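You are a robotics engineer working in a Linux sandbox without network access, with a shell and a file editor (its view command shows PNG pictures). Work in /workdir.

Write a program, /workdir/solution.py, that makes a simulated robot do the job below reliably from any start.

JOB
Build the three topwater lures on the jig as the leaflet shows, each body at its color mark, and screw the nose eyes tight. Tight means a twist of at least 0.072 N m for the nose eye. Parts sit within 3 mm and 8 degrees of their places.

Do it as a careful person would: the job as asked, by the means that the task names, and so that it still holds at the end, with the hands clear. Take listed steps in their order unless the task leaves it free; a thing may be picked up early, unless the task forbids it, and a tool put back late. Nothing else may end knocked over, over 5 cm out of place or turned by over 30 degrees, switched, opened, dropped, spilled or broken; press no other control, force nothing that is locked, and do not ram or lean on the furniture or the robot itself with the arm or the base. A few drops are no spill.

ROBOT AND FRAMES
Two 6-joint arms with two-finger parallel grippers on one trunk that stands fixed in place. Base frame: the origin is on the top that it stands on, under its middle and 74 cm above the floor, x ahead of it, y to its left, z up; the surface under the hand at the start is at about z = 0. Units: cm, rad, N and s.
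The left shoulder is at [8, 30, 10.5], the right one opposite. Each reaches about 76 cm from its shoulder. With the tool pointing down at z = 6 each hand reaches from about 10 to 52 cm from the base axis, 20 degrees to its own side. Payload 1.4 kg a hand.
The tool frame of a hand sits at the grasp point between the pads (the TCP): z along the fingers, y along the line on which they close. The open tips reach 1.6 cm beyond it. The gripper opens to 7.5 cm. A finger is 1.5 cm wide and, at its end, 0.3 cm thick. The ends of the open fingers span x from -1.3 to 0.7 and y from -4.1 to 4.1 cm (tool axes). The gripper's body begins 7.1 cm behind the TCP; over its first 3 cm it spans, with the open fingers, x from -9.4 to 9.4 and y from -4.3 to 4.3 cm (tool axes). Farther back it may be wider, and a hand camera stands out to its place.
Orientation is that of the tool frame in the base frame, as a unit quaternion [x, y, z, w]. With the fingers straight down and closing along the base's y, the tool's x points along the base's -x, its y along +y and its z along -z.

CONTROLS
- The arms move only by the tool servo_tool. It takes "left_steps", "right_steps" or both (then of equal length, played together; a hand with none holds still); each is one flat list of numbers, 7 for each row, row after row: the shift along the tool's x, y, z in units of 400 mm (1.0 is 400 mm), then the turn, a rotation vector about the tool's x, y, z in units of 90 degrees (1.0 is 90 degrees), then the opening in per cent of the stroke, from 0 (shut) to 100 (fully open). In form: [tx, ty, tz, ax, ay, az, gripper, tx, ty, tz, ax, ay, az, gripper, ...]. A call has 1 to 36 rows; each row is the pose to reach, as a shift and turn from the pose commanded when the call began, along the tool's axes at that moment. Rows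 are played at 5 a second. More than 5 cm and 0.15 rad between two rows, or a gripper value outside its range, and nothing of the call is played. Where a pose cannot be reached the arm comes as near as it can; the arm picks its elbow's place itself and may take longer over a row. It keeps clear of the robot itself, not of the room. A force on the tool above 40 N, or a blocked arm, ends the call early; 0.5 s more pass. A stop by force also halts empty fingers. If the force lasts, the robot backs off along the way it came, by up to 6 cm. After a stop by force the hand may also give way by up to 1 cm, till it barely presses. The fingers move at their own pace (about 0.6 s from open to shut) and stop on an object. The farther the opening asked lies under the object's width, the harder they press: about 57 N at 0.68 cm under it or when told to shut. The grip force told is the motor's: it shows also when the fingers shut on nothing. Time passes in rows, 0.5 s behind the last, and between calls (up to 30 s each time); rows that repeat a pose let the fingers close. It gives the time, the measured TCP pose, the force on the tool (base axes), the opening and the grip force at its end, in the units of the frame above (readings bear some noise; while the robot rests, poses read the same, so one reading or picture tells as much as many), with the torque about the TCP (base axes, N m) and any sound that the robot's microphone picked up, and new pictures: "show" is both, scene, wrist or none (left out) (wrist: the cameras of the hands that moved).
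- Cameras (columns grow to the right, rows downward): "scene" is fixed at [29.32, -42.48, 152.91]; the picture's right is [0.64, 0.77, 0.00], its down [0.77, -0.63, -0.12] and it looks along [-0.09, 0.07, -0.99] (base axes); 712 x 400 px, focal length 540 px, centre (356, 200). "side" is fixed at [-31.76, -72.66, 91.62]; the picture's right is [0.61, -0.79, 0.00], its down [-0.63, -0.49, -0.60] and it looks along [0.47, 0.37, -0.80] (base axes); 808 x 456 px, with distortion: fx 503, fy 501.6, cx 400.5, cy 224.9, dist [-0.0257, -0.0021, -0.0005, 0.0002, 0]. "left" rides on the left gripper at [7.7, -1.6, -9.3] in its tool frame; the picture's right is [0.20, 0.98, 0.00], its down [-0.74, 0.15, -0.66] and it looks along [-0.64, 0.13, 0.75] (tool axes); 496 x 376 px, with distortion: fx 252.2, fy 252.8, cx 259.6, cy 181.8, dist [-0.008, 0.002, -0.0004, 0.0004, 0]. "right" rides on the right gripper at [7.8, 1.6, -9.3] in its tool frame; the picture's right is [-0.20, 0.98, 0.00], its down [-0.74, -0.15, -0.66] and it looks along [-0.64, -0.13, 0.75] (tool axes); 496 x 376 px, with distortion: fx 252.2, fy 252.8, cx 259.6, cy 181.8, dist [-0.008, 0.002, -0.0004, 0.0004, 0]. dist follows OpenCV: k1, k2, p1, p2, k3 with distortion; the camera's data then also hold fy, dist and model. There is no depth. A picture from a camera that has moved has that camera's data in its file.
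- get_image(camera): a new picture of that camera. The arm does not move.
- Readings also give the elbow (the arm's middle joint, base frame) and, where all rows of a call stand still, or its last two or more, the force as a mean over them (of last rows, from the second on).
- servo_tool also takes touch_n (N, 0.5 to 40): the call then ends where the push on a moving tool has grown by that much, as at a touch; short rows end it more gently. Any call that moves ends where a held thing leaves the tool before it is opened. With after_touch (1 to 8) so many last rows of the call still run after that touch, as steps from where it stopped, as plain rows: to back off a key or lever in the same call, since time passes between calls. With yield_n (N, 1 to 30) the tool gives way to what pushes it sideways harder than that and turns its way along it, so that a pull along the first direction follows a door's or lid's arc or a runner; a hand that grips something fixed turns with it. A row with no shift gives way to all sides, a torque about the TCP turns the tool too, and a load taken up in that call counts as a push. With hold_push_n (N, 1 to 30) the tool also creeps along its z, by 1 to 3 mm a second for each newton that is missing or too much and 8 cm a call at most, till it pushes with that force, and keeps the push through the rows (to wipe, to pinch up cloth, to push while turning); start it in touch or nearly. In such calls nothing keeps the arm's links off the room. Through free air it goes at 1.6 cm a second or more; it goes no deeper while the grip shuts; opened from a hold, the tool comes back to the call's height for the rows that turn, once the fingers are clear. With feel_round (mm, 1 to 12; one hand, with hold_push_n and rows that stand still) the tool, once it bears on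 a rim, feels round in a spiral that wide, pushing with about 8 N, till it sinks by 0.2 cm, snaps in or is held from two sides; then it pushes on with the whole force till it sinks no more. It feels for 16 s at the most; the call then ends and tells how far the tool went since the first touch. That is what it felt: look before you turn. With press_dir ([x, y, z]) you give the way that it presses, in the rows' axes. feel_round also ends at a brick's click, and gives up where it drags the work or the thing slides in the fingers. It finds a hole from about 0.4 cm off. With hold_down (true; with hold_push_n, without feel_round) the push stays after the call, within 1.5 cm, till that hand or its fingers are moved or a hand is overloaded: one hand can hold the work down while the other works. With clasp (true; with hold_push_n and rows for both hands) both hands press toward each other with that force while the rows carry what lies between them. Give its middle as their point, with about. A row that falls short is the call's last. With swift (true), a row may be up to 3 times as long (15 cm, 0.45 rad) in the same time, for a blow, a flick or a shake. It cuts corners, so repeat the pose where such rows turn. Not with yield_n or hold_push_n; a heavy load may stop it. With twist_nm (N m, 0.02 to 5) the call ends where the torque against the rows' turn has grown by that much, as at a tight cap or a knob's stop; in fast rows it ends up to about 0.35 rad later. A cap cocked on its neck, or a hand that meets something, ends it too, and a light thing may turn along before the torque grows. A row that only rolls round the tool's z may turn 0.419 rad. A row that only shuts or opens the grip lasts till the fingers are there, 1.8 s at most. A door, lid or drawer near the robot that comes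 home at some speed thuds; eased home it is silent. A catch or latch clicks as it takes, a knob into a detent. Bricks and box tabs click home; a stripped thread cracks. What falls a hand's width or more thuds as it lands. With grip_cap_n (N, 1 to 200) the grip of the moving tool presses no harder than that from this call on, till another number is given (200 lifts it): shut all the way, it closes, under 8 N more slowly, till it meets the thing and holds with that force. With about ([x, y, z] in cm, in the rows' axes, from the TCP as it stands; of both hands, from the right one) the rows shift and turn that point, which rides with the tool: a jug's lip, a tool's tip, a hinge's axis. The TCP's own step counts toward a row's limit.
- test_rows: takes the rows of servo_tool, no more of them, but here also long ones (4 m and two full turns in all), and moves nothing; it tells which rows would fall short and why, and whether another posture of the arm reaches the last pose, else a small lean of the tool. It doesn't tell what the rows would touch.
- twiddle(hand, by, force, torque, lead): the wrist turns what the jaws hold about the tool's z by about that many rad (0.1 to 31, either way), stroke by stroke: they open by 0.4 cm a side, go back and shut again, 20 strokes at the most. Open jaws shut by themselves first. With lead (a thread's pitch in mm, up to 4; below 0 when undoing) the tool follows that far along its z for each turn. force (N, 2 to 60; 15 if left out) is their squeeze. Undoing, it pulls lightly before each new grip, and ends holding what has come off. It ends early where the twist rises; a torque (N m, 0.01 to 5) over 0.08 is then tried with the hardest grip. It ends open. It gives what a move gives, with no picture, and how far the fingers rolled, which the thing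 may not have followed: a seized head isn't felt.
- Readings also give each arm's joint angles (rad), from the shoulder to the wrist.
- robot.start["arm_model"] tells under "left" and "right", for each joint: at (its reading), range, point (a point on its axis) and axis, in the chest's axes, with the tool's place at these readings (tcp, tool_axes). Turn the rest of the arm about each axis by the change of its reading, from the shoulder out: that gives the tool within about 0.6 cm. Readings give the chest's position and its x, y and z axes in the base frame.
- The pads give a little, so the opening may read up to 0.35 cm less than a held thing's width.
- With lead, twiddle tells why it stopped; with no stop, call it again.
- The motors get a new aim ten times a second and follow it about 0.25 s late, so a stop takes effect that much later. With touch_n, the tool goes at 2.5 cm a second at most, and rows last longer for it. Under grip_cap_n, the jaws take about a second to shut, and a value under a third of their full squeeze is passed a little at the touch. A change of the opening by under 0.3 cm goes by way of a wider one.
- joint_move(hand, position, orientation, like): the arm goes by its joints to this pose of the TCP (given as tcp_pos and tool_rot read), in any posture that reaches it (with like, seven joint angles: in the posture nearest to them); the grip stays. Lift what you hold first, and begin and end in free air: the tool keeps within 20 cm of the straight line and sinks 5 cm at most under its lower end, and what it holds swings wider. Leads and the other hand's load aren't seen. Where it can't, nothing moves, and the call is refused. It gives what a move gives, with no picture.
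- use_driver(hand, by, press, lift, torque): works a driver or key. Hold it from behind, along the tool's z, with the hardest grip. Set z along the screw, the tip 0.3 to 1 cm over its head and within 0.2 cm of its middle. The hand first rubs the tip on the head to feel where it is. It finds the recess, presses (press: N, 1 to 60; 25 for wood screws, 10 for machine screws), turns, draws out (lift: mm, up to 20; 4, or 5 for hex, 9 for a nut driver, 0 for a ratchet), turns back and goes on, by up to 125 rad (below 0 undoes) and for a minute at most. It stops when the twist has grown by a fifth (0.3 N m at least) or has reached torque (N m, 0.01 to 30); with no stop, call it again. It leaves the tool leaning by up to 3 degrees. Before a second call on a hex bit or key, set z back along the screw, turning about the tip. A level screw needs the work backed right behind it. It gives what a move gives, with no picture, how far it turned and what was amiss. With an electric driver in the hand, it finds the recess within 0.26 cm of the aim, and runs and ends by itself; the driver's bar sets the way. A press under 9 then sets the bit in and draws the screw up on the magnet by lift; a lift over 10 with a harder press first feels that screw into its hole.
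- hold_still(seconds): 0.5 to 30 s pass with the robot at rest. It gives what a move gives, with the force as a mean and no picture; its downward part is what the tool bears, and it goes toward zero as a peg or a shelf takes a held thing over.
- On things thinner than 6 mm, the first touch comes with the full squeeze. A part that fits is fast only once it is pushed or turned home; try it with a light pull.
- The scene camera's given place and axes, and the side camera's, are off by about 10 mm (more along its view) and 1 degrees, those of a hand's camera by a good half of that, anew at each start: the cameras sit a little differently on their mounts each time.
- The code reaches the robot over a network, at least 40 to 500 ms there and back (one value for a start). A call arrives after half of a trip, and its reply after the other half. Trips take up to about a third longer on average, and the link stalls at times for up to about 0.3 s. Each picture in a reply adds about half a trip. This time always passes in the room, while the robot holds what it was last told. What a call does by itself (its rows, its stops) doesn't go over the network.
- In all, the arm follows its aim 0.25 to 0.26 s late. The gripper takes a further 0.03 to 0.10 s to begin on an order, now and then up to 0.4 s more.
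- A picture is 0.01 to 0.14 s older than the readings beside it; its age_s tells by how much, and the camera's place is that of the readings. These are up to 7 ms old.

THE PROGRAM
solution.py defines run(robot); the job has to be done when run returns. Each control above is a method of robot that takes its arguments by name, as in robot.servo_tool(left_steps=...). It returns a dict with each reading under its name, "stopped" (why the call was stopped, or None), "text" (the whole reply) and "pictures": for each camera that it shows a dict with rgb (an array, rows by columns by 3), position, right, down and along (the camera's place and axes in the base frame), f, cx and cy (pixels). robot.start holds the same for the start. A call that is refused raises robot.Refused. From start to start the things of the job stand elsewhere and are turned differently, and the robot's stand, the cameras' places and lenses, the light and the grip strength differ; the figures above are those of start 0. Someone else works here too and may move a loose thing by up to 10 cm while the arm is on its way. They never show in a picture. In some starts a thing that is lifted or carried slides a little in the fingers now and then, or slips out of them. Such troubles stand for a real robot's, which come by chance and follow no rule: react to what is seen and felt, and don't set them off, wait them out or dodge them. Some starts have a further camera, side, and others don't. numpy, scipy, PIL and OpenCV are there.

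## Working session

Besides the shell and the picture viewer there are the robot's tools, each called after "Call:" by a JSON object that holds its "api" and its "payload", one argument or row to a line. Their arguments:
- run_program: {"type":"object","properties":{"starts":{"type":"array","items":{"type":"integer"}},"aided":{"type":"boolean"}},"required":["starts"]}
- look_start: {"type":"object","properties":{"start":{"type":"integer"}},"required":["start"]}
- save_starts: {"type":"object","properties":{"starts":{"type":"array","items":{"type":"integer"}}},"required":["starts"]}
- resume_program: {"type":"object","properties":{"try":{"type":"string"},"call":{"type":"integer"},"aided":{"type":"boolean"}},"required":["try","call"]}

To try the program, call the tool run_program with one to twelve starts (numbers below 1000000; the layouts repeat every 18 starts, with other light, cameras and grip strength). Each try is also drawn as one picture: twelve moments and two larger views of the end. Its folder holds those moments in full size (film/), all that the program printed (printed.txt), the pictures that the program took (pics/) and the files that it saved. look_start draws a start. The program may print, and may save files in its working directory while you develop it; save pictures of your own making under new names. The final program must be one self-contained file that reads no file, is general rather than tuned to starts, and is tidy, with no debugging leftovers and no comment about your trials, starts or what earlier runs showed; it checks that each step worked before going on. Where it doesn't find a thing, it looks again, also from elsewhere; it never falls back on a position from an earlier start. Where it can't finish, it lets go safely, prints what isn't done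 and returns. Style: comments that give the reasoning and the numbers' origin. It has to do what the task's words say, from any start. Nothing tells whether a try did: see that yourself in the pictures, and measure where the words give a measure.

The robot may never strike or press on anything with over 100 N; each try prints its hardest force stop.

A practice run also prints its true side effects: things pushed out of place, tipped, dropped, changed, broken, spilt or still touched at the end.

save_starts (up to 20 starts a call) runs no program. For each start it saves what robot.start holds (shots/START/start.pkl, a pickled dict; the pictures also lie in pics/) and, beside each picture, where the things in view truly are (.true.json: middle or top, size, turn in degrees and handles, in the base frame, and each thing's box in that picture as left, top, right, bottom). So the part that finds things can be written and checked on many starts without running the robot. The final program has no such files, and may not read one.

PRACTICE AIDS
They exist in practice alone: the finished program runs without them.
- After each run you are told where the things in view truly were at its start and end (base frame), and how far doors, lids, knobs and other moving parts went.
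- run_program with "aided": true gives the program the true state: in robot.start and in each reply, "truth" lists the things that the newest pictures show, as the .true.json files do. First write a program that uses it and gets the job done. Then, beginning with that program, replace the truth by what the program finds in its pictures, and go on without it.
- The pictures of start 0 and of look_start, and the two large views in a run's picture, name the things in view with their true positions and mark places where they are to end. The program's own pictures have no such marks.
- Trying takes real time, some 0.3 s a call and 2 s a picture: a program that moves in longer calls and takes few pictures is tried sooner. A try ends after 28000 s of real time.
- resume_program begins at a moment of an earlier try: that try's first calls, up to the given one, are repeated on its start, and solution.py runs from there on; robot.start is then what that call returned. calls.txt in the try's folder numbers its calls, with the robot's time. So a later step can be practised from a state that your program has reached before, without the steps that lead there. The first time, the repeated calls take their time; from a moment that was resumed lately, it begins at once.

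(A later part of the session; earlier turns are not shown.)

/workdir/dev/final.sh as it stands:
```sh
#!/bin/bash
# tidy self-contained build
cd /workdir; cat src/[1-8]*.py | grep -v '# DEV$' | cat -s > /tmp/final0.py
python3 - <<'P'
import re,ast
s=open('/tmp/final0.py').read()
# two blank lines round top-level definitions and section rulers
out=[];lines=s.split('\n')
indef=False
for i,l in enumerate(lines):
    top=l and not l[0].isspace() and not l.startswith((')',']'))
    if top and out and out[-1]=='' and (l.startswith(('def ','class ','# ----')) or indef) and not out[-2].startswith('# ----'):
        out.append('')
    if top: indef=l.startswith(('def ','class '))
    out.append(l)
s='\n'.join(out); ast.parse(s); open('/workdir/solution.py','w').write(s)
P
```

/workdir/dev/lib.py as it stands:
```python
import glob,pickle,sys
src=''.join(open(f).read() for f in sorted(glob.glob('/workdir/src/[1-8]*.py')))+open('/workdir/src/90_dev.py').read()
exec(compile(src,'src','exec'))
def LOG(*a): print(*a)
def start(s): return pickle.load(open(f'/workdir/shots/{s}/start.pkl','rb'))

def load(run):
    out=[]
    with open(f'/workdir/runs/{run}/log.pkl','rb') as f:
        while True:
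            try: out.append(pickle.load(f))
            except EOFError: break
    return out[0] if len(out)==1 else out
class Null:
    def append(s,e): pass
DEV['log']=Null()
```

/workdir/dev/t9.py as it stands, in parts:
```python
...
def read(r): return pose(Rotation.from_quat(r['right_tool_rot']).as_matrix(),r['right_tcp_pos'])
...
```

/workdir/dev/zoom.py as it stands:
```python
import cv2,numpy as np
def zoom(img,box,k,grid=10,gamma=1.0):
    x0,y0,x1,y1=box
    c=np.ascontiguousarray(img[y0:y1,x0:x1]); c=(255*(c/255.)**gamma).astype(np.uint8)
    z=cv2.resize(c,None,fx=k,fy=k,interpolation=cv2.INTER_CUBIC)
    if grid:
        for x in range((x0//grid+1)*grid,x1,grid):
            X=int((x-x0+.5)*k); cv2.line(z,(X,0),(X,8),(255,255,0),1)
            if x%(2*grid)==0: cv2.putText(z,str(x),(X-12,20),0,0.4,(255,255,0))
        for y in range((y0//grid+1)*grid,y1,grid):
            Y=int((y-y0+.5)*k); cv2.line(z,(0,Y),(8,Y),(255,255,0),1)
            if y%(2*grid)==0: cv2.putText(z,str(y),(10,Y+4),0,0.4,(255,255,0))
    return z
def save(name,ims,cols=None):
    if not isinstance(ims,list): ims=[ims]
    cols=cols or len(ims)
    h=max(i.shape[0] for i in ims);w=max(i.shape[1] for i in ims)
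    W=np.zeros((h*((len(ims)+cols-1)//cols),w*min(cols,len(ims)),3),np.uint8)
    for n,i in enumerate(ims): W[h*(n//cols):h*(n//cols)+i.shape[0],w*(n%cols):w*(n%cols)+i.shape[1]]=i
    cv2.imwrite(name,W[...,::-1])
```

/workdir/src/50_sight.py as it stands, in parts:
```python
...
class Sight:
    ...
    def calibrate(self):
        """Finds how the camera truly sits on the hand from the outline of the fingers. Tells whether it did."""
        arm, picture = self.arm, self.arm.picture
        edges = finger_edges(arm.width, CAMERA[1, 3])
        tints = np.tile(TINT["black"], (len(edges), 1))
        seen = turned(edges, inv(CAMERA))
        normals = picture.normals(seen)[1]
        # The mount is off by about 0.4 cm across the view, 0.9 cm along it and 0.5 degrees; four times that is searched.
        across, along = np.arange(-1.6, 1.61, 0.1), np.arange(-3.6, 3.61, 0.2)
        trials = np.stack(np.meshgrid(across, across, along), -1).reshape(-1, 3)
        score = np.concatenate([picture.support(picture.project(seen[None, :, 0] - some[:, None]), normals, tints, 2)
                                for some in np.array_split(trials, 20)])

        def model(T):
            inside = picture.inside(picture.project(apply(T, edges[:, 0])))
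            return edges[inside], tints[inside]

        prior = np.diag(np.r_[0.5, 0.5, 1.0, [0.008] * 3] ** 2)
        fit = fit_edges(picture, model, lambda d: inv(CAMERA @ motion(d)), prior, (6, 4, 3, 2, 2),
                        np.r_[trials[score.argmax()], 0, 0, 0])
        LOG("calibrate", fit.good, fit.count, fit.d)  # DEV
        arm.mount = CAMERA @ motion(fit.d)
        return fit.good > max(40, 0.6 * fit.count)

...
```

```bash
cd /workdir && python3 - <<'E'
s=open('src/50_sight.py').read()
s=s.replace("# The mount is off by about 0.4 cm across the view, 0.9 cm along it and 0.5 degrees; four times that is searched.","# The mount is off by about 0.4 cm across the view and 0.9 cm along it; four times that is searched.")
open('src/50_sight.py','w').write(s)
E
cat > dev/g3.py <<'E'
from lib import *
import re
for d in sorted(glob.glob('runs/02[03]_*')):
    L=[e for e in load(d[5:]) if e[0] not in('draw','held','stand','start')]
    g=[e[3].get('right_grip_force',0) for e in L]
    txt=open(d+'/log.txt').read()
    S=[(int(m[1]),float(m[2]),float(m[3])) for m in re.finditer(r'stroke (\d+) (\S+) (\S+)',txt)]
    ends=[i for i in range(len(S)) if i==len(S)-1 or S[i+1][0]<S[i][0]]
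    print(d[5:],'grip',np.round(np.percentile(g,95)),[(S[i][0],S[i-1][2],S[i][2]) for i in ends])
E
dev/py dev/g3.py
```

```text
020_start56 grip 56.0 [(1465, 0.21, 0.24), (1453, 0.14, 0.21), (1465, 0.16, 0.24)]
020_start57 grip 56.0 [(1459, 0.15, 0.24), (1459, 0.29, 0.24), (1459, 0.18, 0.2)]
020_start58 grip 58.0 [(1465, 0.16, 0.25), (1459, 0.15, 0.28), (1465, 0.17, 0.24)]
020_start59 grip 51.0 [(1465, 0.18, 0.2), (1465, 0.2, 0.22), (1453, 0.14, 0.2)]
020_start60 grip 60.0 [(1459, 0.14, 0.21), (1459, 0.17, 0.25), (1459, 0.17, 0.22)]
020_start61 grip 57.0 [(1459, 0.17, 0.23), (1459, 0.15, 0.21), (1453, 0.15, 0.2)]
020_start62 grip 51.0 [(1447, 0.19, 0.15), (1459, 0.16, 0.2), (1465, 0.2, 0.18)]
020_start63 grip 58.0 [(1465, 0.2, 0.23), (1459, 0.14, 0.21), (1459, 0.2, 0.18)]
020_start64 grip 54.0 [(1459, 0.19, 0.24), (1459, 0.11, 0.19), (1459, 0.16, 0.22)]
020_start65 grip 55.0 [(1459, 0.16, 0.23), (1465, 0.17, 0.21), (1459, 0.18, 0.23)]
020_start66 grip 51.0 [(1471, 0.19, 0.34), (1465, 0.19, 0.21), (1471, 0.18, 0.27)]
020_start70 grip 52.0 [(1453, 0.13, 0.2), (1471, 0.14, 0.24), (1459, 0.15, 0.2)]
023_start106 grip 52.0 [(1471, 0.18, 0.3), (1471, 0.18, 0.21), (1471, 0.19, 0.29)]
023_start79 grip 57.0 [(1459, 0.17, 0.25), (1453, 0.16, 0.18), (1465, 0.18, 0.21)]
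023_start81 grip 58.0 [(1459, 0.14, 0.21), (1459, 0.16, 0.2), (1465, 0.21, 0.22)]
023_start82 grip 54.0 [(1459, 0.16, 0.21), (1465, 0.21, 0.25), (1459, 0.17, 0.22)]
023_start83 grip 55.0 [(1459, 0.17, 0.25), (1471, 0.26, 0.37), (1465, 0.18, 0.29)]
023_start84 grip 51.0 [(1471, 0.17, 0.3), (1465, 0.16, 0.21), (1465, 0.16, 0.24)]
023_start86 grip 51.0 [(1471, 0.18, 0.28), (1465, 0.16, 0.18), (1465, 0.14, 0.23)]
023_start87 grip 55.0 [(1465, 0.24, 0.18), (1459, 0.13, 0.22), (1465, 0.18, 0.29)]
023_start89 grip 58.0 [(1459, 0.18, 0.2), (1471, 0.25, 0.38), (1465, 0.14, 0.24)]
023_start90 grip 57.0 [(1465, 0.16, 0.2), (1471, 0.27, 0.35), (1453, 0.19, 0.18)]
023_start91 grip 0.0 []
023_start92 grip 56.0 [(1459, 0.15, 0.22), (1459, 0.12, 0.19), (1459, 0.16, 0.2)]
```

```bash
cd /workdir && dev/final.sh; awk 'length>120' solution.py; grep -n "LOG\|DEV\|HELD" solution.py; python3 -c "import solution"; cp solution.py dev/final_024.py; dev/py dev/mock.py 16 2>&1 | tail -3
```

```text
The nose eye at the white mark is tight: 0.20 N m after 4.1 turns.
The three lures are built.
16 calls 483 t 1067.000000000001
```

Call:
{"api": "run_program", "payload": {
  "starts": [91,1054,1003,1039,1007,1063,1095,1064,124,93,94,95]
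}}

```text
start 91: the program ran to its end; ended at 1267 s after 557 calls; force stops 0; side effects: none; picture: runs/029_start91/film.png
truly, at the start (base frame, cm): lure jig middle [21.0, -35.0, 1.1], turned -90.0 degrees; lure shaft middle [25.6, -0.5, 7.2], turned -96.0 degrees; propeller middle [30.8, -63.5, 3.2], turned -71.0 degrees; red bead middle [22.1, -59.4, 3.3], turned -71.0 degrees; white lure body middle [18.5, -6.3, 4.3], turned -96.0 degrees; red lure head middle [11.4, -12.2, 3.4], turned -96.0 degrees; lure shaft middle [25.0, -6.9, 7.2], turned -96.0 degrees; propeller middle [33.0, -69.9, 3.2], turned -71.0 degrees; red bead middle [24.1, -65.5, 3.3], turned -71.0 degrees; orange lure body middle [17.9, -12.8, 3.8], turned -96.0 degrees; propeller middle [36.8, -61.5, 3.2], turned -71.0 degrees; black lure head middle [12.7, 0.8, 3.4], turned -96.0 degrees; lure shaft middle [24.3, -13.4, 7.2], turned -96.0 degrees; propeller middle [39.0, -67.9, 3.2], turned -71.0 degrees; red bead middle [26.2, -71.7, 3.3], turned -71.0 degrees; green lure body middle [19.1, 0.2, 4.3], turned -96.0 degrees
truly, at the end (base frame, cm): lure jig middle [21.0, -35.0, 1.1], turned -90.0 degrees; lure shaft middle [21.6, -26.5, 7.5], turned -90.0 degrees; propeller middle [21.5, -26.5, 4.1], turned 88.0 degrees; red bead middle [21.6, -43.5, 5.1], turned -51.0 degrees; white lure body middle [21.5, -26.5, 8.1], turned -149.0 degrees; red lure head middle [21.5, -26.5, 12.0], turned -88.0 degrees; lure shaft middle [21.6, -35.0, 7.5], turned -90.0 degrees; propeller middle [21.6, -35.0, 4.1], turned -88.0 degrees; red bead middle [21.6, -34.9, 5.1], turned -34.0 degrees; orange lure body middle [21.5, -35.0, 7.6], turned -177.0 degrees; propeller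 middle [21.5, -35.0, 10.0], turned -90.0 degrees; black lure head middle [21.5, -35.0, 12.0], turned -90.0 degrees; lure shaft middle [21.6, -43.5, 7.5], turned -91.0 degrees; propeller middle [21.5, -43.5, 4.1], turned -92.0 degrees; red bead middle [21.5, -26.5, 5.1], turned -2.0 degrees; green lure body middle [21.6, -43.6, 8.1], turned 158.0 degrees
The nose eye at the green mark is tight: 0.12 N m after 4.1 turns.
The nose eye at the orange mark is tight: 0.14 N m after 4.1 turns.
The nose eye at the white mark is tight: 0.14 N m after 4.1 turns.
The three lures are built.

start 1054: the program ran to its end; ended at 1081 s after 534 calls; force stops 0; side effects: none; picture: runs/029_start1054/film.png
truly, at the start (base frame, cm): lure jig middle [21.0, -35.0, 1.1], turned -90.0 degrees; lure shaft middle [31.9, -1.5, 7.2], turned -82.0 degrees; propeller middle [30.0, -63.3, 3.2], turned -100.0 degrees; red bead middle [24.2, -55.5, 3.3], turned -100.0 degrees; white lure body middle [26.4, -8.9, 4.3], turned -82.0 degrees; red lure head middle [20.9, -16.3, 3.4], turned -82.0 degrees; lure shaft middle [32.8, -8.0, 7.2], turned -82.0 degrees; propeller middle [28.8, -70.0, 3.2], turned -100.0 degrees; red bead middle [23.1, -61.9, 3.3], turned -100.0 degrees; orange lure body middle [27.3, -15.3, 3.8], turned -82.0 degrees; propeller middle [36.2, -64.3, 3.2], turned -100.0 degrees; black lure head middle [19.0, -3.4, 3.4], turned -82.0 degrees; lure shaft middle [33.7, -14.4, 7.2], turned -82.0 degrees; propeller middle [35.0, -71.0, 3.2], turned -100.0 degrees; red bead middle [22.0, -68.3, 3.3], turned -100.0 degrees; green lure body middle [25.4, -2.5, 4.3], turned -82.0 degrees
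truly, at the end (base frame, cm): lure jig middle [21.0, -35.0, 1.1], turned -90.0 degrees; lure shaft middle [21.6, -26.5, 7.5], turned -90.0 degrees; propeller middle [21.6, -26.5, 4.1], turned 89.0 degrees; red bead middle [21.6, -43.4, 5.1], turned -125.0 degrees; white lure body middle [21.5, -26.6, 8.1], turned -122.0 degrees; red lure head middle [21.5, -26.6, 12.0], turned -90.0 degrees; lure shaft middle [21.6, -35.0, 7.5], turned -89.0 degrees; propeller middle [21.6, -35.0, 4.1], turned -90.0 degrees; red bead middle [21.6, -34.9, 5.1], turned -61.0 degrees; orange lure body middle [21.6, -35.0, 7.6], turned -132.0 degrees; propeller middle [21.6, -35.0, 10.0], turned -70.0 degrees; black lure head middle [21.6, -35.0, 12.0], turned -70.0 degrees; lure shaft middle [21.6, -43.5, 7.5], turned -91.0 degrees; propeller middle [21.6, -43.4, 4.1], turned -91.0 degrees; red bead middle [21.5, -26.5, 5.1], turned -21.0 degrees; green lure body middle [21.6, -43.5, 8.1], turned 173.0 degrees
The nose eye at the green mark is tight: 0.15 N m after 4.1 turns.
The nose eye at the orange mark is tight: 0.12 N m after 4.0 turns.
The nose eye at the white mark is tight: 0.13 N m after 4.0 turns.
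The three lures are built.

start 1003: the program ran to its end; ended at 1221 s after 538 calls; force stops 0; side effects: none; picture: runs/029_start1003/film.png
truly, at the start (base frame, cm): lure jig middle [26.0, -35.0, 1.1], turned -90.0 degrees; lure shaft middle [26.4, -1.1, 7.2], turned -79.0 degrees; propeller middle [22.4, -64.0, 3.2], turned -84.0 degrees; red bead middle [14.7, -58.0, 3.3], turned -84.0 degrees; white lure body middle [21.3, -8.8, 4.3], turned -79.0 degrees; red lure head middle [16.3, -16.4, 3.4], turned -79.0 degrees; lure shaft middle [27.7, -7.5, 7.2], turned -79.0 degrees; propeller middle [23.0, -70.7, 3.2], turned -84.0 degrees; red bead middle [15.4, -64.5, 3.3], turned -84.0 degrees; orange lure body middle [22.6, -15.1, 3.8], turned -79.0 degrees; propeller middle [28.6, -63.4, 3.2], turned -84.0 degrees; black lure head middle [13.7, -3.7, 3.4], turned -79.0 degrees; lure shaft middle [29.0, -13.8, 7.2], turned -79.0 degrees; propeller middle [29.3, -70.1, 3.2], turned -84.0 degrees; green lure body middle [20.0, -2.4, 4.3], turned -79.0 degrees; yellow lure head middle [15.0, -10.1, 3.4], turned -79.0 degrees
truly, at the end (base frame, cm): lure jig middle [26.0, -35.0, 1.1], turned -90.0 degrees; lure shaft middle [26.6, -26.5, 7.5], turned -91.0 degrees; propeller middle [26.6, -26.4, 4.1], turned 86.0 degrees; red bead middle [26.6, -43.5, 5.1], turned -45.0 degrees; white lure body middle [26.5, -26.5, 8.1], turned -123.0 degrees; red lure head middle [26.5, -26.5, 12.0], turned -91.0 degrees; lure shaft middle [26.6, -35.0, 7.5], turned -90.0 degrees; propeller middle [26.5, -35.0, 4.1], turned -86.0 degrees; red bead middle [26.6, -35.0, 5.1], turned -18.0 degrees; orange lure body middle [26.5, -35.1, 7.6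], turned -121.0 degrees; propeller middle [26.5, -35.1, 10.0], turned -84.0 degrees; black lure head middle [26.5, -35.1, 12.0], turned -84.0 degrees; lure shaft middle [26.6, -43.5, 7.5], turned -91.0 degrees; propeller middle [26.5, -43.5, 4.1], turned -90.0 degrees; red bead middle [26.6, -26.5, 5.1], turned -4.0 degrees; green lure body middle [26.5, -43.5, 8.1], turned -172.0 degrees
The nose eye at the green mark is tight: 0.15 N m after 4.1 turns.
The nose eye at the orange mark is tight: 0.16 N m after 4.1 turns.
The nose eye at the white mark is tight: 0.15 N m after 4.1 turns.
The three lures are built.

start 1039: the program ran to its end; ended at 1049 s after 537 calls; force stops 0; side effects: none; picture: runs/029_start1039/film.png
truly, at the start (base frame, cm): lure jig middle [26.0, -35.0, 1.1], turned -90.0 degrees; lure shaft middle [26.4, -1.1, 7.2], turned -79.0 degrees; propeller middle [22.4, -64.0, 3.2], turned -84.0 degrees; red bead middle [14.7, -58.0, 3.3], turned -84.0 degrees; white lure body middle [21.3, -8.8, 4.3], turned -79.0 degrees; red lure head middle [16.3, -16.4, 3.4], turned -79.0 degrees; lure shaft middle [27.7, -7.5, 7.2], turned -79.0 degrees; propeller middle [23.0, -70.7, 3.2], turned -84.0 degrees; red bead middle [15.4, -64.5, 3.3], turned -84.0 degrees; orange lure body middle [22.6, -15.1, 3.8], turned -79.0 degrees; propeller middle [28.6, -63.4, 3.2], turned -84.0 degrees; black lure head middle [13.7, -3.7, 3.4], turned -79.0 degrees; lure shaft middle [29.0, -13.8, 7.2], turned -79.0 degrees; propeller middle [29.3, -70.1, 3.2], turned -84.0 degrees; red bead middle [16.0, -70.9, 3.3], turned -84.0 degrees; green lure body middle [20.0, -2.4, 4.3], turned -79.0 degrees
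truly, at the end (base frame, cm): lure jig middle [26.0, -35.0, 1.1], turned -90.0 degrees; lure shaft middle [26.6, -26.5, 7.5], turned -90.0 degrees; propeller middle [26.6, -26.4, 4.1], turned 88.0 degrees; red bead middle [26.6, -43.5, 5.1], turned -42.0 degrees; white lure body middle [26.6, -26.5, 8.1], turned -121.0 degrees; red lure head middle [26.6, -26.5, 12.0], turned -89.0 degrees; lure shaft middle [26.6, -35.0, 7.5], turned -91.0 degrees; propeller middle [26.5, -35.0, 4.1], turned -87.0 degrees; red bead middle [26.5, -35.0, 5.1], turned -20.0 degrees; orange lure body middle [26.6, -35.0, 7.6], turned -120.0 degrees; propeller middle [26.6, -35.0, 10.0], turned -87.0 degrees; black lure head middle [26.6, -35.0, 12.0], turned -86.0 degrees; lure shaft middle [26.6, -43.5, 7.5], turned -91.0 degrees; propeller middle [26.6, -43.5, 4.1], turned -72.0 degrees; red bead middle [26.6, -26.4, 5.1], turned -8.0 degrees; green lure body middle [26.7, -43.5, 8.1], turned -172.0 degrees
The nose eye at the green mark is tight: 0.15 N m after 4.1 turns.
The nose eye at the orange mark is tight: 0.17 N m after 4.0 turns.
The nose eye at the white mark is tight: 0.12 N m after 4.1 turns.
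The three lures are built.

start 1007: the program ran to its end; ended at 1089 s after 538 calls; force stops 0; side effects: none; picture: runs/029_start1007/film.png
truly, at the start (base frame, cm): lure jig middle [21.0, -35.0, 1.1], turned -90.0 degrees; lure shaft middle [26.0, -2.2, 7.2], turned -98.0 degrees; propeller middle [21.3, -64.7, 3.2], turned -56.0 degrees; red bead middle [11.7, -63.1, 3.3], turned -56.0 degrees; white lure body middle [18.6, -7.7, 4.3], turned -98.0 degrees; red lure head middle [11.3, -13.2, 3.4], turned -98.0 degrees; lure shaft middle [25.1, -8.7, 7.2], turned -98.0 degrees; propeller middle [25.1, -70.4, 3.2], turned -56.0 degrees; red bead middle [15.4, -68.5, 3.3], turned -56.0 degrees; orange lure body middle [17.7, -14.2, 3.8], turned -98.0 degrees; propeller middle [26.5, -61.2, 3.2], turned -56.0 degrees; black lure head middle [13.1, -0.4, 3.4], turned -98.0 degrees; lure shaft middle [24.1, -15.1, 7.2], turned -98.0 degrees; propeller middle [30.3, -66.9, 3.2], turned -56.0 degrees; red bead middle [19.0, -73.9, 3.3], turned -56.0 degrees; green lure body middle [19.6, -1.3, 4.3], turned -98.0 degrees
truly, at the end (base frame, cm): lure jig middle [21.0, -35.0, 1.1], turned -90.0 degrees; lure shaft middle [21.6, -26.5, 7.5], turned -91.0 degrees; propeller middle [21.6, -35.1, 10.0], turned -90.0 degrees; red bead middle [21.7, -43.5, 5.1], turned -21.0 degrees; white lure body middle [21.6, -26.6, 8.1], turned -150.0 degrees; red lure head middle [21.6, -26.6, 12.0], turned -89.0 degrees; lure shaft middle [21.6, -35.0, 7.5], turned -92.0 degrees; propeller middle [21.7, -43.5, 4.1], turned -91.0 degrees; red bead middle [21.6, -35.0, 5.1], turned -2.0 degrees; orange lure body middle [21.6, -35.1, 7.6], turned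 158.0 degrees; propeller middle [21.5, -26.5, 4.1], turned 90.0 degrees; black lure head middle [21.6, -35.1, 12.0], turned -91.0 degrees; propeller middle [21.6, -35.0, 4.1], turned -92.0 degrees; red bead middle [21.5, -26.5, 5.1], turned 29.0 degrees; green lure body middle [21.7, -43.5, 8.1], turned 159.0 degrees; yellow lure head middle [21.7, -43.5, 12.0], turned 90.0 degrees
The nose eye at the green mark is tight: 0.17 N m after 4.1 turns.
The nose eye at the orange mark is tight: 0.20 N m after 4.1 turns.
The nose eye at the white mark is tight: 0.15 N m after 4.1 turns.
The three lures are built.

start 1063: the program ran to its end; ended at 1147 s after 571 calls; force stops 0; side effects: none; picture: runs/029_start1063/film.png
truly, at the start (base frame, cm): lure jig middle [21.0, -35.0, 1.1], turned -90.0 degrees; lure shaft middle [25.6, -0.5, 7.2], turned -96.0 degrees; propeller middle [30.8, -63.5, 3.2], turned -71.0 degrees; red bead middle [22.1, -59.4, 3.3], turned -71.0 degrees; white lure body middle [18.5, -6.3, 4.3], turned -96.0 degrees; red lure head middle [11.4, -12.2, 3.4], turned -96.0 degrees; lure shaft middle [25.0, -6.9, 7.2], turned -96.0 degrees; propeller middle [33.0, -69.9, 3.2], turned -71.0 degrees; red bead middle [24.1, -65.5, 3.3], turned -71.0 degrees; orange lure body middle [17.9, -12.8, 3.8], turned -96.0 degrees; propeller middle [36.8, -61.5, 3.2], turned -71.0 degrees; black lure head middle [12.7, 0.8, 3.4], turned -96.0 degrees; lure shaft middle [24.3, -13.4, 7.2], turned -96.0 degrees; propeller middle [39.0, -67.9, 3.2], turned -71.0 degrees; red bead middle [26.2, -71.7, 3.3], turned -71.0 degrees; green lure body middle [19.1, 0.2, 4.3], turned -96.0 degrees
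truly, at the end (base frame, cm): lure jig middle [21.0, -35.0, 1.1], turned -90.0 degrees; lure shaft middle [21.6, -26.5, 7.5], turned -89.0 degrees; propeller middle [21.5, -26.5, 4.1], turned 95.0 degrees; red bead middle [21.6, -43.4, 5.1], turned -53.0 degrees; white lure body middle [21.5, -26.5, 8.1], turned -145.0 degrees; red lure head middle [21.5, -26.5, 12.0], turned -85.0 degrees; lure shaft middle [21.6, -35.0, 7.5], turned -90.0 degrees; propeller middle [21.5, -34.9, 4.1], turned -88.0 degrees; red bead middle [21.6, -34.9, 5.1], turned -32.0 degrees; orange lure body middle [21.5, -35.0, 7.6], turned -179.0 degrees; propeller middle [21.5, -35.0, 10.0], turned -89.0 degrees; black lure head middle [21.5, -35.0, 12.0], turned -89.0 degrees; lure shaft middle [21.6, -43.5, 7.5], turned -92.0 degrees; propeller middle [21.6, -43.5, 4.1], turned -90.0 degrees; red bead middle [21.5, -26.5, 5.1], turned -3.0 degrees; green lure body middle [21.6, -43.5, 8.1], turned 159.0 degrees
The nose eye at the green mark is tight: 0.20 N m after 4.1 turns.
The nose eye at the orange mark is tight: 0.14 N m after 4.1 turns.
The nose eye at the white mark is tight: 0.13 N m after 4.1 turns.
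The three lures are built.

start 1095: the program ran to its end; ended at 1089 s after 540 calls; force stops 0; side effects: none; picture: runs/029_start1095/film.png
truly, at the start (base frame, cm): lure jig middle [21.0, -35.0, 1.1], turned -90.0 degrees; lure shaft middle [39.8, -4.1, 7.2], turned -96.0 degrees; propeller middle [21.9, -65.6, 3.2], turned -59.0 degrees; red bead middle [12.5, -63.5, 3.3], turned -59.0 degrees; white lure body middle [32.6, -9.9, 4.3], turned -96.0 degrees; red lure head middle [25.5, -15.8, 3.4], turned -96.0 degrees; lure shaft middle [39.1, -10.6, 7.2], turned -96.0 degrees; propeller middle [25.5, -71.4, 3.2], turned -59.0 degrees; red bead middle [15.9, -69.0, 3.3], turned -59.0 degrees; orange lure body middle [32.0, -16.4, 3.8], turned -96.0 degrees; propeller middle [27.3, -62.3, 3.2], turned -59.0 degrees; black lure head middle [26.8, -2.8, 3.4], turned -96.0 degrees; lure shaft middle [38.5, -17.1, 7.2], turned -96.0 degrees; propeller middle [30.8, -68.1, 3.2], turned -59.0 degrees; red bead middle [19.2, -74.6, 3.3], turned -59.0 degrees; green lure body middle [33.3, -3.5, 4.3], turned -96.0 degrees
truly, at the end (base frame, cm): lure jig middle [21.0, -35.0, 1.1], turned -90.0 degrees; lure shaft middle [21.6, -26.5, 7.5], turned -90.0 degrees; propeller middle [21.5, -35.0, 10.0], turned -88.0 degrees; red bead middle [21.5, -43.5, 5.1], turned -22.0 degrees; white lure body middle [21.5, -26.5, 8.1], turned -119.0 degrees; red lure head middle [21.5, -26.5, 12.0], turned -86.0 degrees; lure shaft middle [21.6, -35.0, 7.5], turned -90.0 degrees; propeller middle [21.6, -43.5, 4.1], turned -91.0 degrees; red bead middle [21.6, -35.0, 5.1], turned 7.0 degrees; orange lure body middle [21.5, -35.1, 7.6], turned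 -129.0 degrees; propeller middle [21.6, -26.5, 4.1], turned 90.0 degrees; black lure head middle [21.5, -35.0, 12.0], turned -88.0 degrees; lure shaft middle [21.6, -43.5, 7.5], turned -90.0 degrees; propeller middle [21.5, -35.0, 4.1], turned -87.0 degrees; red bead middle [21.5, -26.5, 5.1], turned 27.0 degrees; green lure body middle [21.6, -43.6, 8.1], turned 175.0 degrees
The nose eye at the green mark is tight: 0.13 N m after 4.0 turns.
The nose eye at the orange mark is tight: 0.17 N m after 4.0 turns.
The nose eye at the white mark is tight: 0.13 N m after 4.1 turns.
The three lures are built.

start 1064: the program ran to its end; ended at 1142 s after 534 calls; force stops 0; side effects: none; picture: runs/029_start1064/film.png
truly, at the start (base frame, cm): lure jig middle [21.0, -35.0, 1.1], turned -90.0 degrees; lure shaft middle [32.2, -0.9, 7.2], turned -94.0 degrees; propeller middle [18.0, -63.7, 3.2], turned -95.0 degrees; red bead middle [11.6, -56.4, 3.3], turned -95.0 degrees; white lure body middle [25.2, -6.9, 4.3], turned -94.0 degrees; red lure head middle [18.3, -12.9, 3.4], turned -94.0 degrees; lure shaft middle [31.7, -7.4, 7.2], turned -94.0 degrees; propeller middle [17.4, -70.4, 3.2], turned -95.0 degrees; red bead middle [11.1, -62.8, 3.3], turned -95.0 degrees; orange lure body middle [24.8, -13.4, 3.8], turned -94.0 degrees; propeller middle [24.3, -64.2, 3.2], turned -95.0 degrees; black lure head middle [19.2, 0.1, 3.4], turned -94.0 degrees; lure shaft middle [31.3, -13.9, 7.2], turned -94.0 degrees; propeller middle [23.7, -71.0, 3.2], turned -95.0 degrees; red bead middle [10.5, -69.3, 3.3], turned -95.0 degrees; green lure body middle [25.7, -0.4, 4.3], turned -94.0 degrees
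truly, at the end (base frame, cm): lure jig middle [21.0, -35.0, 1.1], turned -90.0 degrees; lure shaft middle [21.6, -26.5, 7.5], turned -90.0 degrees; propeller middle [21.5, -26.5, 4.1], turned 91.0 degrees; white lure body middle [21.5, -26.5, 8.1], turned -126.0 degrees; red lure head middle [21.5, -26.5, 12.0], turned -88.0 degrees; lure shaft middle [21.6, -35.0, 7.5], turned -90.0 degrees; orange lure body middle [21.5, -35.0, 7.6], turned -173.0 degrees; propeller middle [21.5, -35.0, 10.0], turned -85.0 degrees; black lure head middle [21.5, -35.0, 12.0], turned -85.0 degrees; lure shaft middle [21.6, -43.5, 7.5], turned -91.0 degrees; propeller middle [21.6, -43.5, 4.1], turned -91.0 degrees; green lure body middle [21.7, -43.6, 8.1], turned 163.0 degrees; yellow lure head middle [21.7, -43.5, 12.0], turned 90.0 degrees; nose eye middle [21.6, -43.5, 14.9], turned -61.0 degrees; nose eye middle [21.6, -35.0, 14.9], turned -36.0 degrees; nose eye middle [21.6, -26.5, 14.9], turned -5.0 degrees
The nose eye at the green mark is tight: 0.13 N m after 4.1 turns.
The nose eye at the orange mark is tight: 0.13 N m after 4.1 turns.
The nose eye at the white mark is tight: 0.12 N m after 4.0 turns.
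The three lures are built.

start 124: the program ran to its end; ended at 847 s after 344 calls; force stops 0; side effects: none; picture: runs/029_start124/film.png
truly, at the start (base frame, cm): lure jig middle [31.1, -32.5, 1.1], turned 135.0 degrees; lure shaft middle [50.1, -63.7, 7.2], turned 134.0 degrees; propeller middle [15.6, -7.6, 3.2], turned 135.0 degrees; red bead middle [25.3, -7.4, 3.3], turned 135.0 degrees; white lure body middle [50.3, -54.5, 4.3], turned 134.0 degrees; red lure head middle [50.5, -45.3, 3.4], turned 134.0 degrees; lure shaft middle [45.6, -59.0, 7.2], turned 134.0 degrees; propeller middle [10.8, -2.8, 3.2], turned 135.0 degrees; red bead middle [20.7, -2.8, 3.3], turned 135.0 degrees; orange lure body middle [45.8, -49.8, 3.8], turned 134.0 degrees; propeller middle [11.1, -12.1, 3.2], turned 135.0 degrees; black lure head middle [59.5, -54.7, 3.4], turned 134.0 degrees; lure shaft middle [41.1, -54.3, 7.2], turned 134.0 degrees; propeller middle [6.3, -7.3, 3.2], turned 135.0 degrees; red bead middle [16.1, 1.8, 3.3], turned 135.0 degrees; green lure body middle [54.8, -59.2, 4.3], turned 134.0 degrees
truly, at the end (base frame, cm): lure jig middle [31.1, -32.5, 1.1], turned 135.0 degrees; lure shaft middle [36.7, -38.9, 7.5], turned 135.0 degrees; propeller middle [36.7, -38.9, 4.1], turned -40.0 degrees; red bead middle [24.7, -26.9, 5.1], turned 95.0 degrees; white lure body middle [36.8, -38.9, 8.1], turned 143.0 degrees; red lure head middle [50.4, -45.2, 3.4], turned 134.0 degrees; lure shaft middle [30.7, -33.0, 7.5], turned 135.0 degrees; propeller middle [30.7, -32.9, 4.1], turned -45.0 degrees; red bead middle [30.7, -33.0, 5.1], turned 61.0 degrees; orange lure body middle [30.7, -32.9, 7.6], turned 154.0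 degrees; propeller middle [24.7, -27.0, 4.1], turned -44.0 degrees; black lure head middle [20.2, -61.7, 1.0], turned 26.0 degrees; lure shaft middle [24.7, -26.9, 7.5], turned 133.0 degrees; propeller middle [30.7, -33.0, 10.0], turned -43.0 degrees; red bead middle [36.7, -39.0, 5.2], turned 46.0 degrees; green lure body middle [24.7, -26.9, 8.1], turned 148.0 degrees
Stopped: tall. Not done: head at the orange mark, head at the white mark, eye at the green mark, eye at the orange mark, eye at the white mark.

start 93: the program ran to its end; ended at 1087 s after 556 calls; force stops 0; side effects: none; picture: runs/029_start93/film.png
truly, at the start (base frame, cm): lure jig middle [21.0, -35.0, 1.1], turned -90.0 degrees; lure shaft middle [26.8, -1.6, 7.2], turned -78.0 degrees; propeller middle [29.1, -64.8, 3.2], turned -99.0 degrees; red bead middle [23.2, -57.1, 3.3], turned -99.0 degrees; white lure body middle [21.8, -9.3, 4.3], turned -78.0 degrees; red lure head middle [16.8, -17.0, 3.4], turned -78.0 degrees; lure shaft middle [28.2, -7.9, 7.2], turned -78.0 degrees; propeller middle [28.1, -71.5, 3.2], turned -99.0 degrees; red bead middle [22.2, -63.5, 3.3], turned -99.0 degrees; orange lure body middle [23.1, -15.6, 3.8], turned -78.0 degrees; propeller middle [35.4, -65.7, 3.2], turned -99.0 degrees; black lure head middle [14.1, -4.2, 3.4], turned -78.0 degrees; lure shaft middle [29.5, -14.3, 7.2], turned -78.0 degrees; propeller middle [34.3, -72.4, 3.2], turned -99.0 degrees; red bead middle [21.3, -69.9, 3.3], turned -99.0 degrees; green lure body middle [20.5, -2.9, 4.3], turned -78.0 degrees
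truly, at the end (base frame, cm): lure jig middle [21.0, -35.0, 1.1], turned -90.0 degrees; lure shaft middle [21.6, -26.5, 7.5], turned -90.0 degrees; propeller middle [21.5, -26.5, 4.1], turned 91.0 degrees; red bead middle [21.6, -43.4, 5.1], turned -82.0 degrees; white lure body middle [21.5, -26.6, 8.1], turned -124.0 degrees; red lure head middle [21.5, -26.6, 12.0], turned -89.0 degrees; lure shaft middle [21.6, -35.0, 7.5], turned -91.0 degrees; propeller middle [21.6, -35.0, 4.1], turned -85.0 degrees; red bead middle [21.5, -35.0, 5.1], turned -46.0 degrees; propeller middle [21.6, -35.1, 10.0], turned -88.0 degrees; black lure head middle [21.6, -35.1, 12.0], turned -88.0 degrees; propeller middle [21.6, -43.5, 4.1], turned -93.0 degrees; red bead middle [21.5, -26.5, 5.1], turned -22.0 degrees; green lure body middle [21.6, -43.4, 8.1], turned 177.0 degrees; yellow lure head middle [21.6, -43.4, 12.0], turned 89.0 degrees; nose eye middle [21.6, -43.5, 14.9], turned -62.0 degrees
The nose eye at the green mark is tight: 0.20 N m after 4.1 turns.
The nose eye at the orange mark is tight: 0.15 N m after 4.1 turns.
The nose eye at the white mark is tight: 0.14 N m after 4.1 turns.
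The three lures are built.

start 94: the program ran to its end; ended at 1122 s after 574 calls; force stops 0; side effects: none; picture: runs/029_start94/film.png
truly, at the start (base frame, cm): lure jig middle [21.0, -35.0, 1.1], turned -90.0 degrees; lure shaft middle [27.2, -0.9, 7.2], turned -79.0 degrees; propeller middle [26.6, -65.1, 3.2], turned -118.0 degrees; red bead middle [23.5, -55.9, 3.3], turned -118.0 degrees; white lure body middle [22.1, -8.6, 4.3], turned -79.0 degrees; red lure head middle [17.0, -16.2, 3.4], turned -79.0 degrees; lure shaft middle [28.5, -7.3, 7.2], turned -79.0 degrees; propeller middle [23.4, -71.1, 3.2], turned -118.0 degrees; red bead middle [20.5, -61.6, 3.3], turned -118.0 degrees; orange lure body middle [23.4, -14.9, 3.8], turned -79.0 degrees; propeller middle [32.1, -68.1, 3.2], turned -118.0 degrees; black lure head middle [14.5, -3.5, 3.4], turned -79.0 degrees; lure shaft middle [29.8, -13.6, 7.2], turned -79.0 degrees; propeller middle [28.9, -74.1, 3.2], turned -118.0 degrees; red bead middle [17.4, -67.4, 3.3], turned -118.0 degrees; green lure body middle [20.8, -2.2, 4.3], turned -79.0 degrees
truly, at the end (base frame, cm): lure jig middle [21.0, -35.0, 1.1], turned -90.0 degrees; lure shaft middle [21.6, -26.5, 7.5], turned -90.0 degrees; propeller middle [21.5, -26.4, 4.1], turned 88.0 degrees; red bead middle [21.6, -43.5, 5.1], turned -88.0 degrees; white lure body middle [21.5, -26.5, 8.1], turned -123.0 degrees; red lure head middle [21.5, -26.5, 12.0], turned -91.0 degrees; lure shaft middle [21.6, -35.0, 7.5], turned -91.0 degrees; propeller middle [21.6, -35.0, 10.0], turned -93.0 degrees; red bead middle [21.7, -34.9, 5.1], turned -74.0 degrees; orange lure body middle [21.6, -35.0, 7.6],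 turned -142.0 degrees; propeller middle [21.6, -35.0, 4.1], turned -91.0 degrees; black lure head middle [21.6, -35.0, 12.0], turned -94.0 degrees; lure shaft middle [21.6, -43.5, 7.5], turned -92.0 degrees; propeller middle [21.6, -43.5, 4.1], turned -93.0 degrees; red bead middle [21.5, -26.6, 5.1], turned -23.0 degrees; green lure body middle [21.5, -43.6, 8.1], turned 174.0 degrees
The nose eye at the green mark is tight: 0.17 N m after 4.1 turns.
The nose eye at the orange mark is tight: 0.15 N m after 4.1 turns.
The nose eye at the white mark is tight: 0.14 N m after 4.1 turns.
The three lures are built.

start 95: the program ran to its end; ended at 1188 s after 553 calls; force stops 0; side effects: none; picture: runs/029_start95/film.png
truly, at the start (base frame, cm): lure jig middle [21.0, -35.0, 1.1], turned -90.0 degrees; lure shaft middle [38.7, -1.5, 7.2], turned -95.0 degrees; propeller middle [16.2, -66.3, 3.2], turned -121.0 degrees; red bead middle [13.6, -57.0, 3.3], turned -121.0 degrees; white lure body middle [31.6, -7.4, 4.3], turned -95.0 degrees; red lure head middle [24.6, -13.3, 3.4], turned -95.0 degrees; lure shaft middle [38.1, -8.0, 7.2], turned -95.0 degrees; propeller middle [12.6, -72.2, 3.2], turned -121.0 degrees; red bead middle [10.3, -62.5, 3.3], turned -121.0 degrees; orange lure body middle [31.0, -13.9, 3.8], turned -95.0 degrees; propeller middle [21.5, -69.6, 3.2], turned -121.0 degrees; black lure head middle [25.7, -0.3, 3.4], turned -95.0 degrees; lure shaft middle [37.5, -14.5, 7.2], turned -95.0 degrees; propeller middle [18.0, -75.4, 3.2], turned -121.0 degrees; red bead middle [6.9, -68.1, 3.3], turned -121.0 degrees; green lure body middle [32.2, -0.9, 4.3], turned -95.0 degrees
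truly, at the end (base frame, cm): lure jig middle [21.0, -35.0, 1.1], turned -90.0 degrees; lure shaft middle [21.6, -26.5, 7.5], turned -89.0 degrees; propeller middle [21.6, -26.6, 4.1], turned 88.0 degrees; red bead middle [21.6, -43.4, 5.1], turned -83.0 degrees; white lure body middle [21.6, -26.6, 8.1], turned -132.0 degrees; red lure head middle [21.6, -26.6, 12.0], turned -90.0 degrees; propeller middle [21.5, -34.9, 4.1], turned -86.0 degrees; red bead middle [21.6, -35.0, 5.1], turned -51.0 degrees; propeller middle [21.6, -35.0, 10.0], turned -86.0 degrees; black lure head middle [21.6, -35.0, 12.0], turned -86.0 degrees; propeller middle [21.6, -43.5, 4.1], turned -93.0 degrees; red bead middle [21.6, -26.5, 5.1], turned -23.0 degrees; green lure body middle [21.7, -43.5, 8.1], turned 176.0 degrees; yellow lure head middle [21.7, -43.5, 12.0], turned 88.0 degrees; nose eye middle [21.6, -43.5, 14.9], turned -62.0 degrees; nose eye middle [21.6, -35.0, 14.9], turned -35.0 degrees
The nose eye at the green mark is tight: 0.12 N m after 4.1 turns.
The nose eye at the orange mark is tight: 0.14 N m after 4.1 turns.
The nose eye at the white mark is tight: 0.12 N m after 4.0 turns.
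The three lures are built.
```

```bash
cd /workdir; cat dev/pp.py; tail -52 runs/029_start124/calls.txt | cut -c1-150; ls runs/029_start124/pics | tail -36 | grep png | tr '\n' ' '
```

```text
"""dev/py dev/pp.py RUN cols scale nums... : saved hand pictures, upright -> pics/a.png"""
import sys,cv2,numpy as np
from zoom import save
run,cols,k=sys.argv[1],int(sys.argv[2]),float(sys.argv[3]);ims=[]
for n in sys.argv[4:]:
    im=cv2.imread(f'runs/{run}/pics/{int(n):03d}_right.png')[::-1,::-1,::-1];im=cv2.resize(im,None,fx=k,fy=k,interpolation=cv2.INTER_CUBIC if k>1 else cv2.INTER_AREA);cv2.putText(im,n,(3,16),0,.6,(255,255,0),2);ims.append(im)
save('pics/a.png',ims,cols)
293 642.4 s servo_tool
294 644.5 s servo_tool
295 646.3 s servo_tool
296 653.9 s servo_tool
297 655.6 s servo_tool
298 656.5 s servo_tool
299 657.4 s servo_tool
300 658.3 s servo_tool
301 659.2 s servo_tool
302 660.1 s servo_tool
303 661.0 s servo_tool
304 662.7 s servo_tool
305 664.7 s servo_tool
306 665.6 s servo_tool
307 667.1 s servo_tool
308 673.5 s servo_tool
309 674.4 s joint_move
310 679.7 s servo_tool
311 682.4 s servo_tool
312 684.2 s servo_tool
313 685.1 s servo_tool
314 686.0 s servo_tool
315 686.9 s servo_tool
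316 689.0 s servo_tool
317 690.8 s servo_tool
318 694.3 s servo_tool
319 695.9 s servo_tool
320 703.3 s servo_tool
321 704.2 s joint_move
322 708.4 s servo_tool
323 710.2 s servo_tool
324 719.0 s servo_tool
325 719.2 s get_image
326 728.8 s servo_tool
327 740.6 s servo_tool
328 742.4 s servo_tool
329 751.2 s servo_tool
330 751.4 s get_image
331 760.9 s servo_tool
332 772.5 s servo_tool
333 774.4 s servo_tool
334 783.3 s servo_tool
335 783.5 s get_image
336 792.9 s servo_tool
337 804.4 s servo_tool
338 806.2 s servo_tool
339 815.1 s servo_tool
340 815.3 s get_image
341 824.8 s servo_tool
342 836.2 s servo_tool
343 838.0 s servo_tool
344 847.2 s servo_tool
363_right.png 366_right.png 367_right.png 370_scene.png 371_right.png 372_right.png 373_right.png 375_scene.png 376_right.png 377_right.png 378_right.png 380_scene.png 381_right.png 382_right.png 383_right.png 385_scene.png 386_right.png 387_right.png 
```

```bash
cd /workdir && ls runs/029_start124/pics | grep right.png | tail -26 | head -16 | tr '\n' ' '; dev/py dev/pp.py 029_start124 4 0.8 $(ls runs/029_start124/pics | grep right.png | tail -22 | head -12 | cut -c1-3); for n in $(ls runs/029_start124/pics | grep right.png | tail -22 | head -12 | cut -c1-3); do python3 -c "
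import json;d=json.load(open('runs/029_start124/pics/${n}_right.json'));print('$n',{k:d[k] for k in d if k in('position','time','age_s')})"; done
```

```text
313_right.png 317_right.png 328_right.png 331_right.png 332_right.png 336_right.png 339_right.png 350_right.png 353_right.png 355_right.png 360_right.png 362_right.png 363_right.png 366_right.png 367_right.png 371_right.png 332 {'position': [45.58, -44.37, 12.27], 'age_s': 0.084}
336 {'position': [45.54, -44.38, 8.96], 'age_s': 0.089}
339 {'position': [13.76, -26.39, 22.84], 'age_s': 0.089}
350 {'position': [15.05, -21.6, 17.83], 'age_s': 0.083}
353 {'position': [47.49, -57.46, 11.82], 'age_s': 0.085}
355 {'position': [47.64, -57.85, 7.2], 'age_s': 0.101}
360 {'position': [47.71, -57.83, 3.99], 'age_s': 0.101}
362 {'position': [40.83, -51.33, 19.48], 'age_s': 0.082}
363 {'position': [41.0, -51.41, 19.26], 'age_s': 0.076}
366 {'position': [47.35, -57.41, 9.04], 'age_s': 0.098}
367 {'position': [47.37, -57.33, 9.07], 'age_s': 0.082}
371 {'position': [36.0, -45.05, 24.05], 'age_s': 0.084}
```

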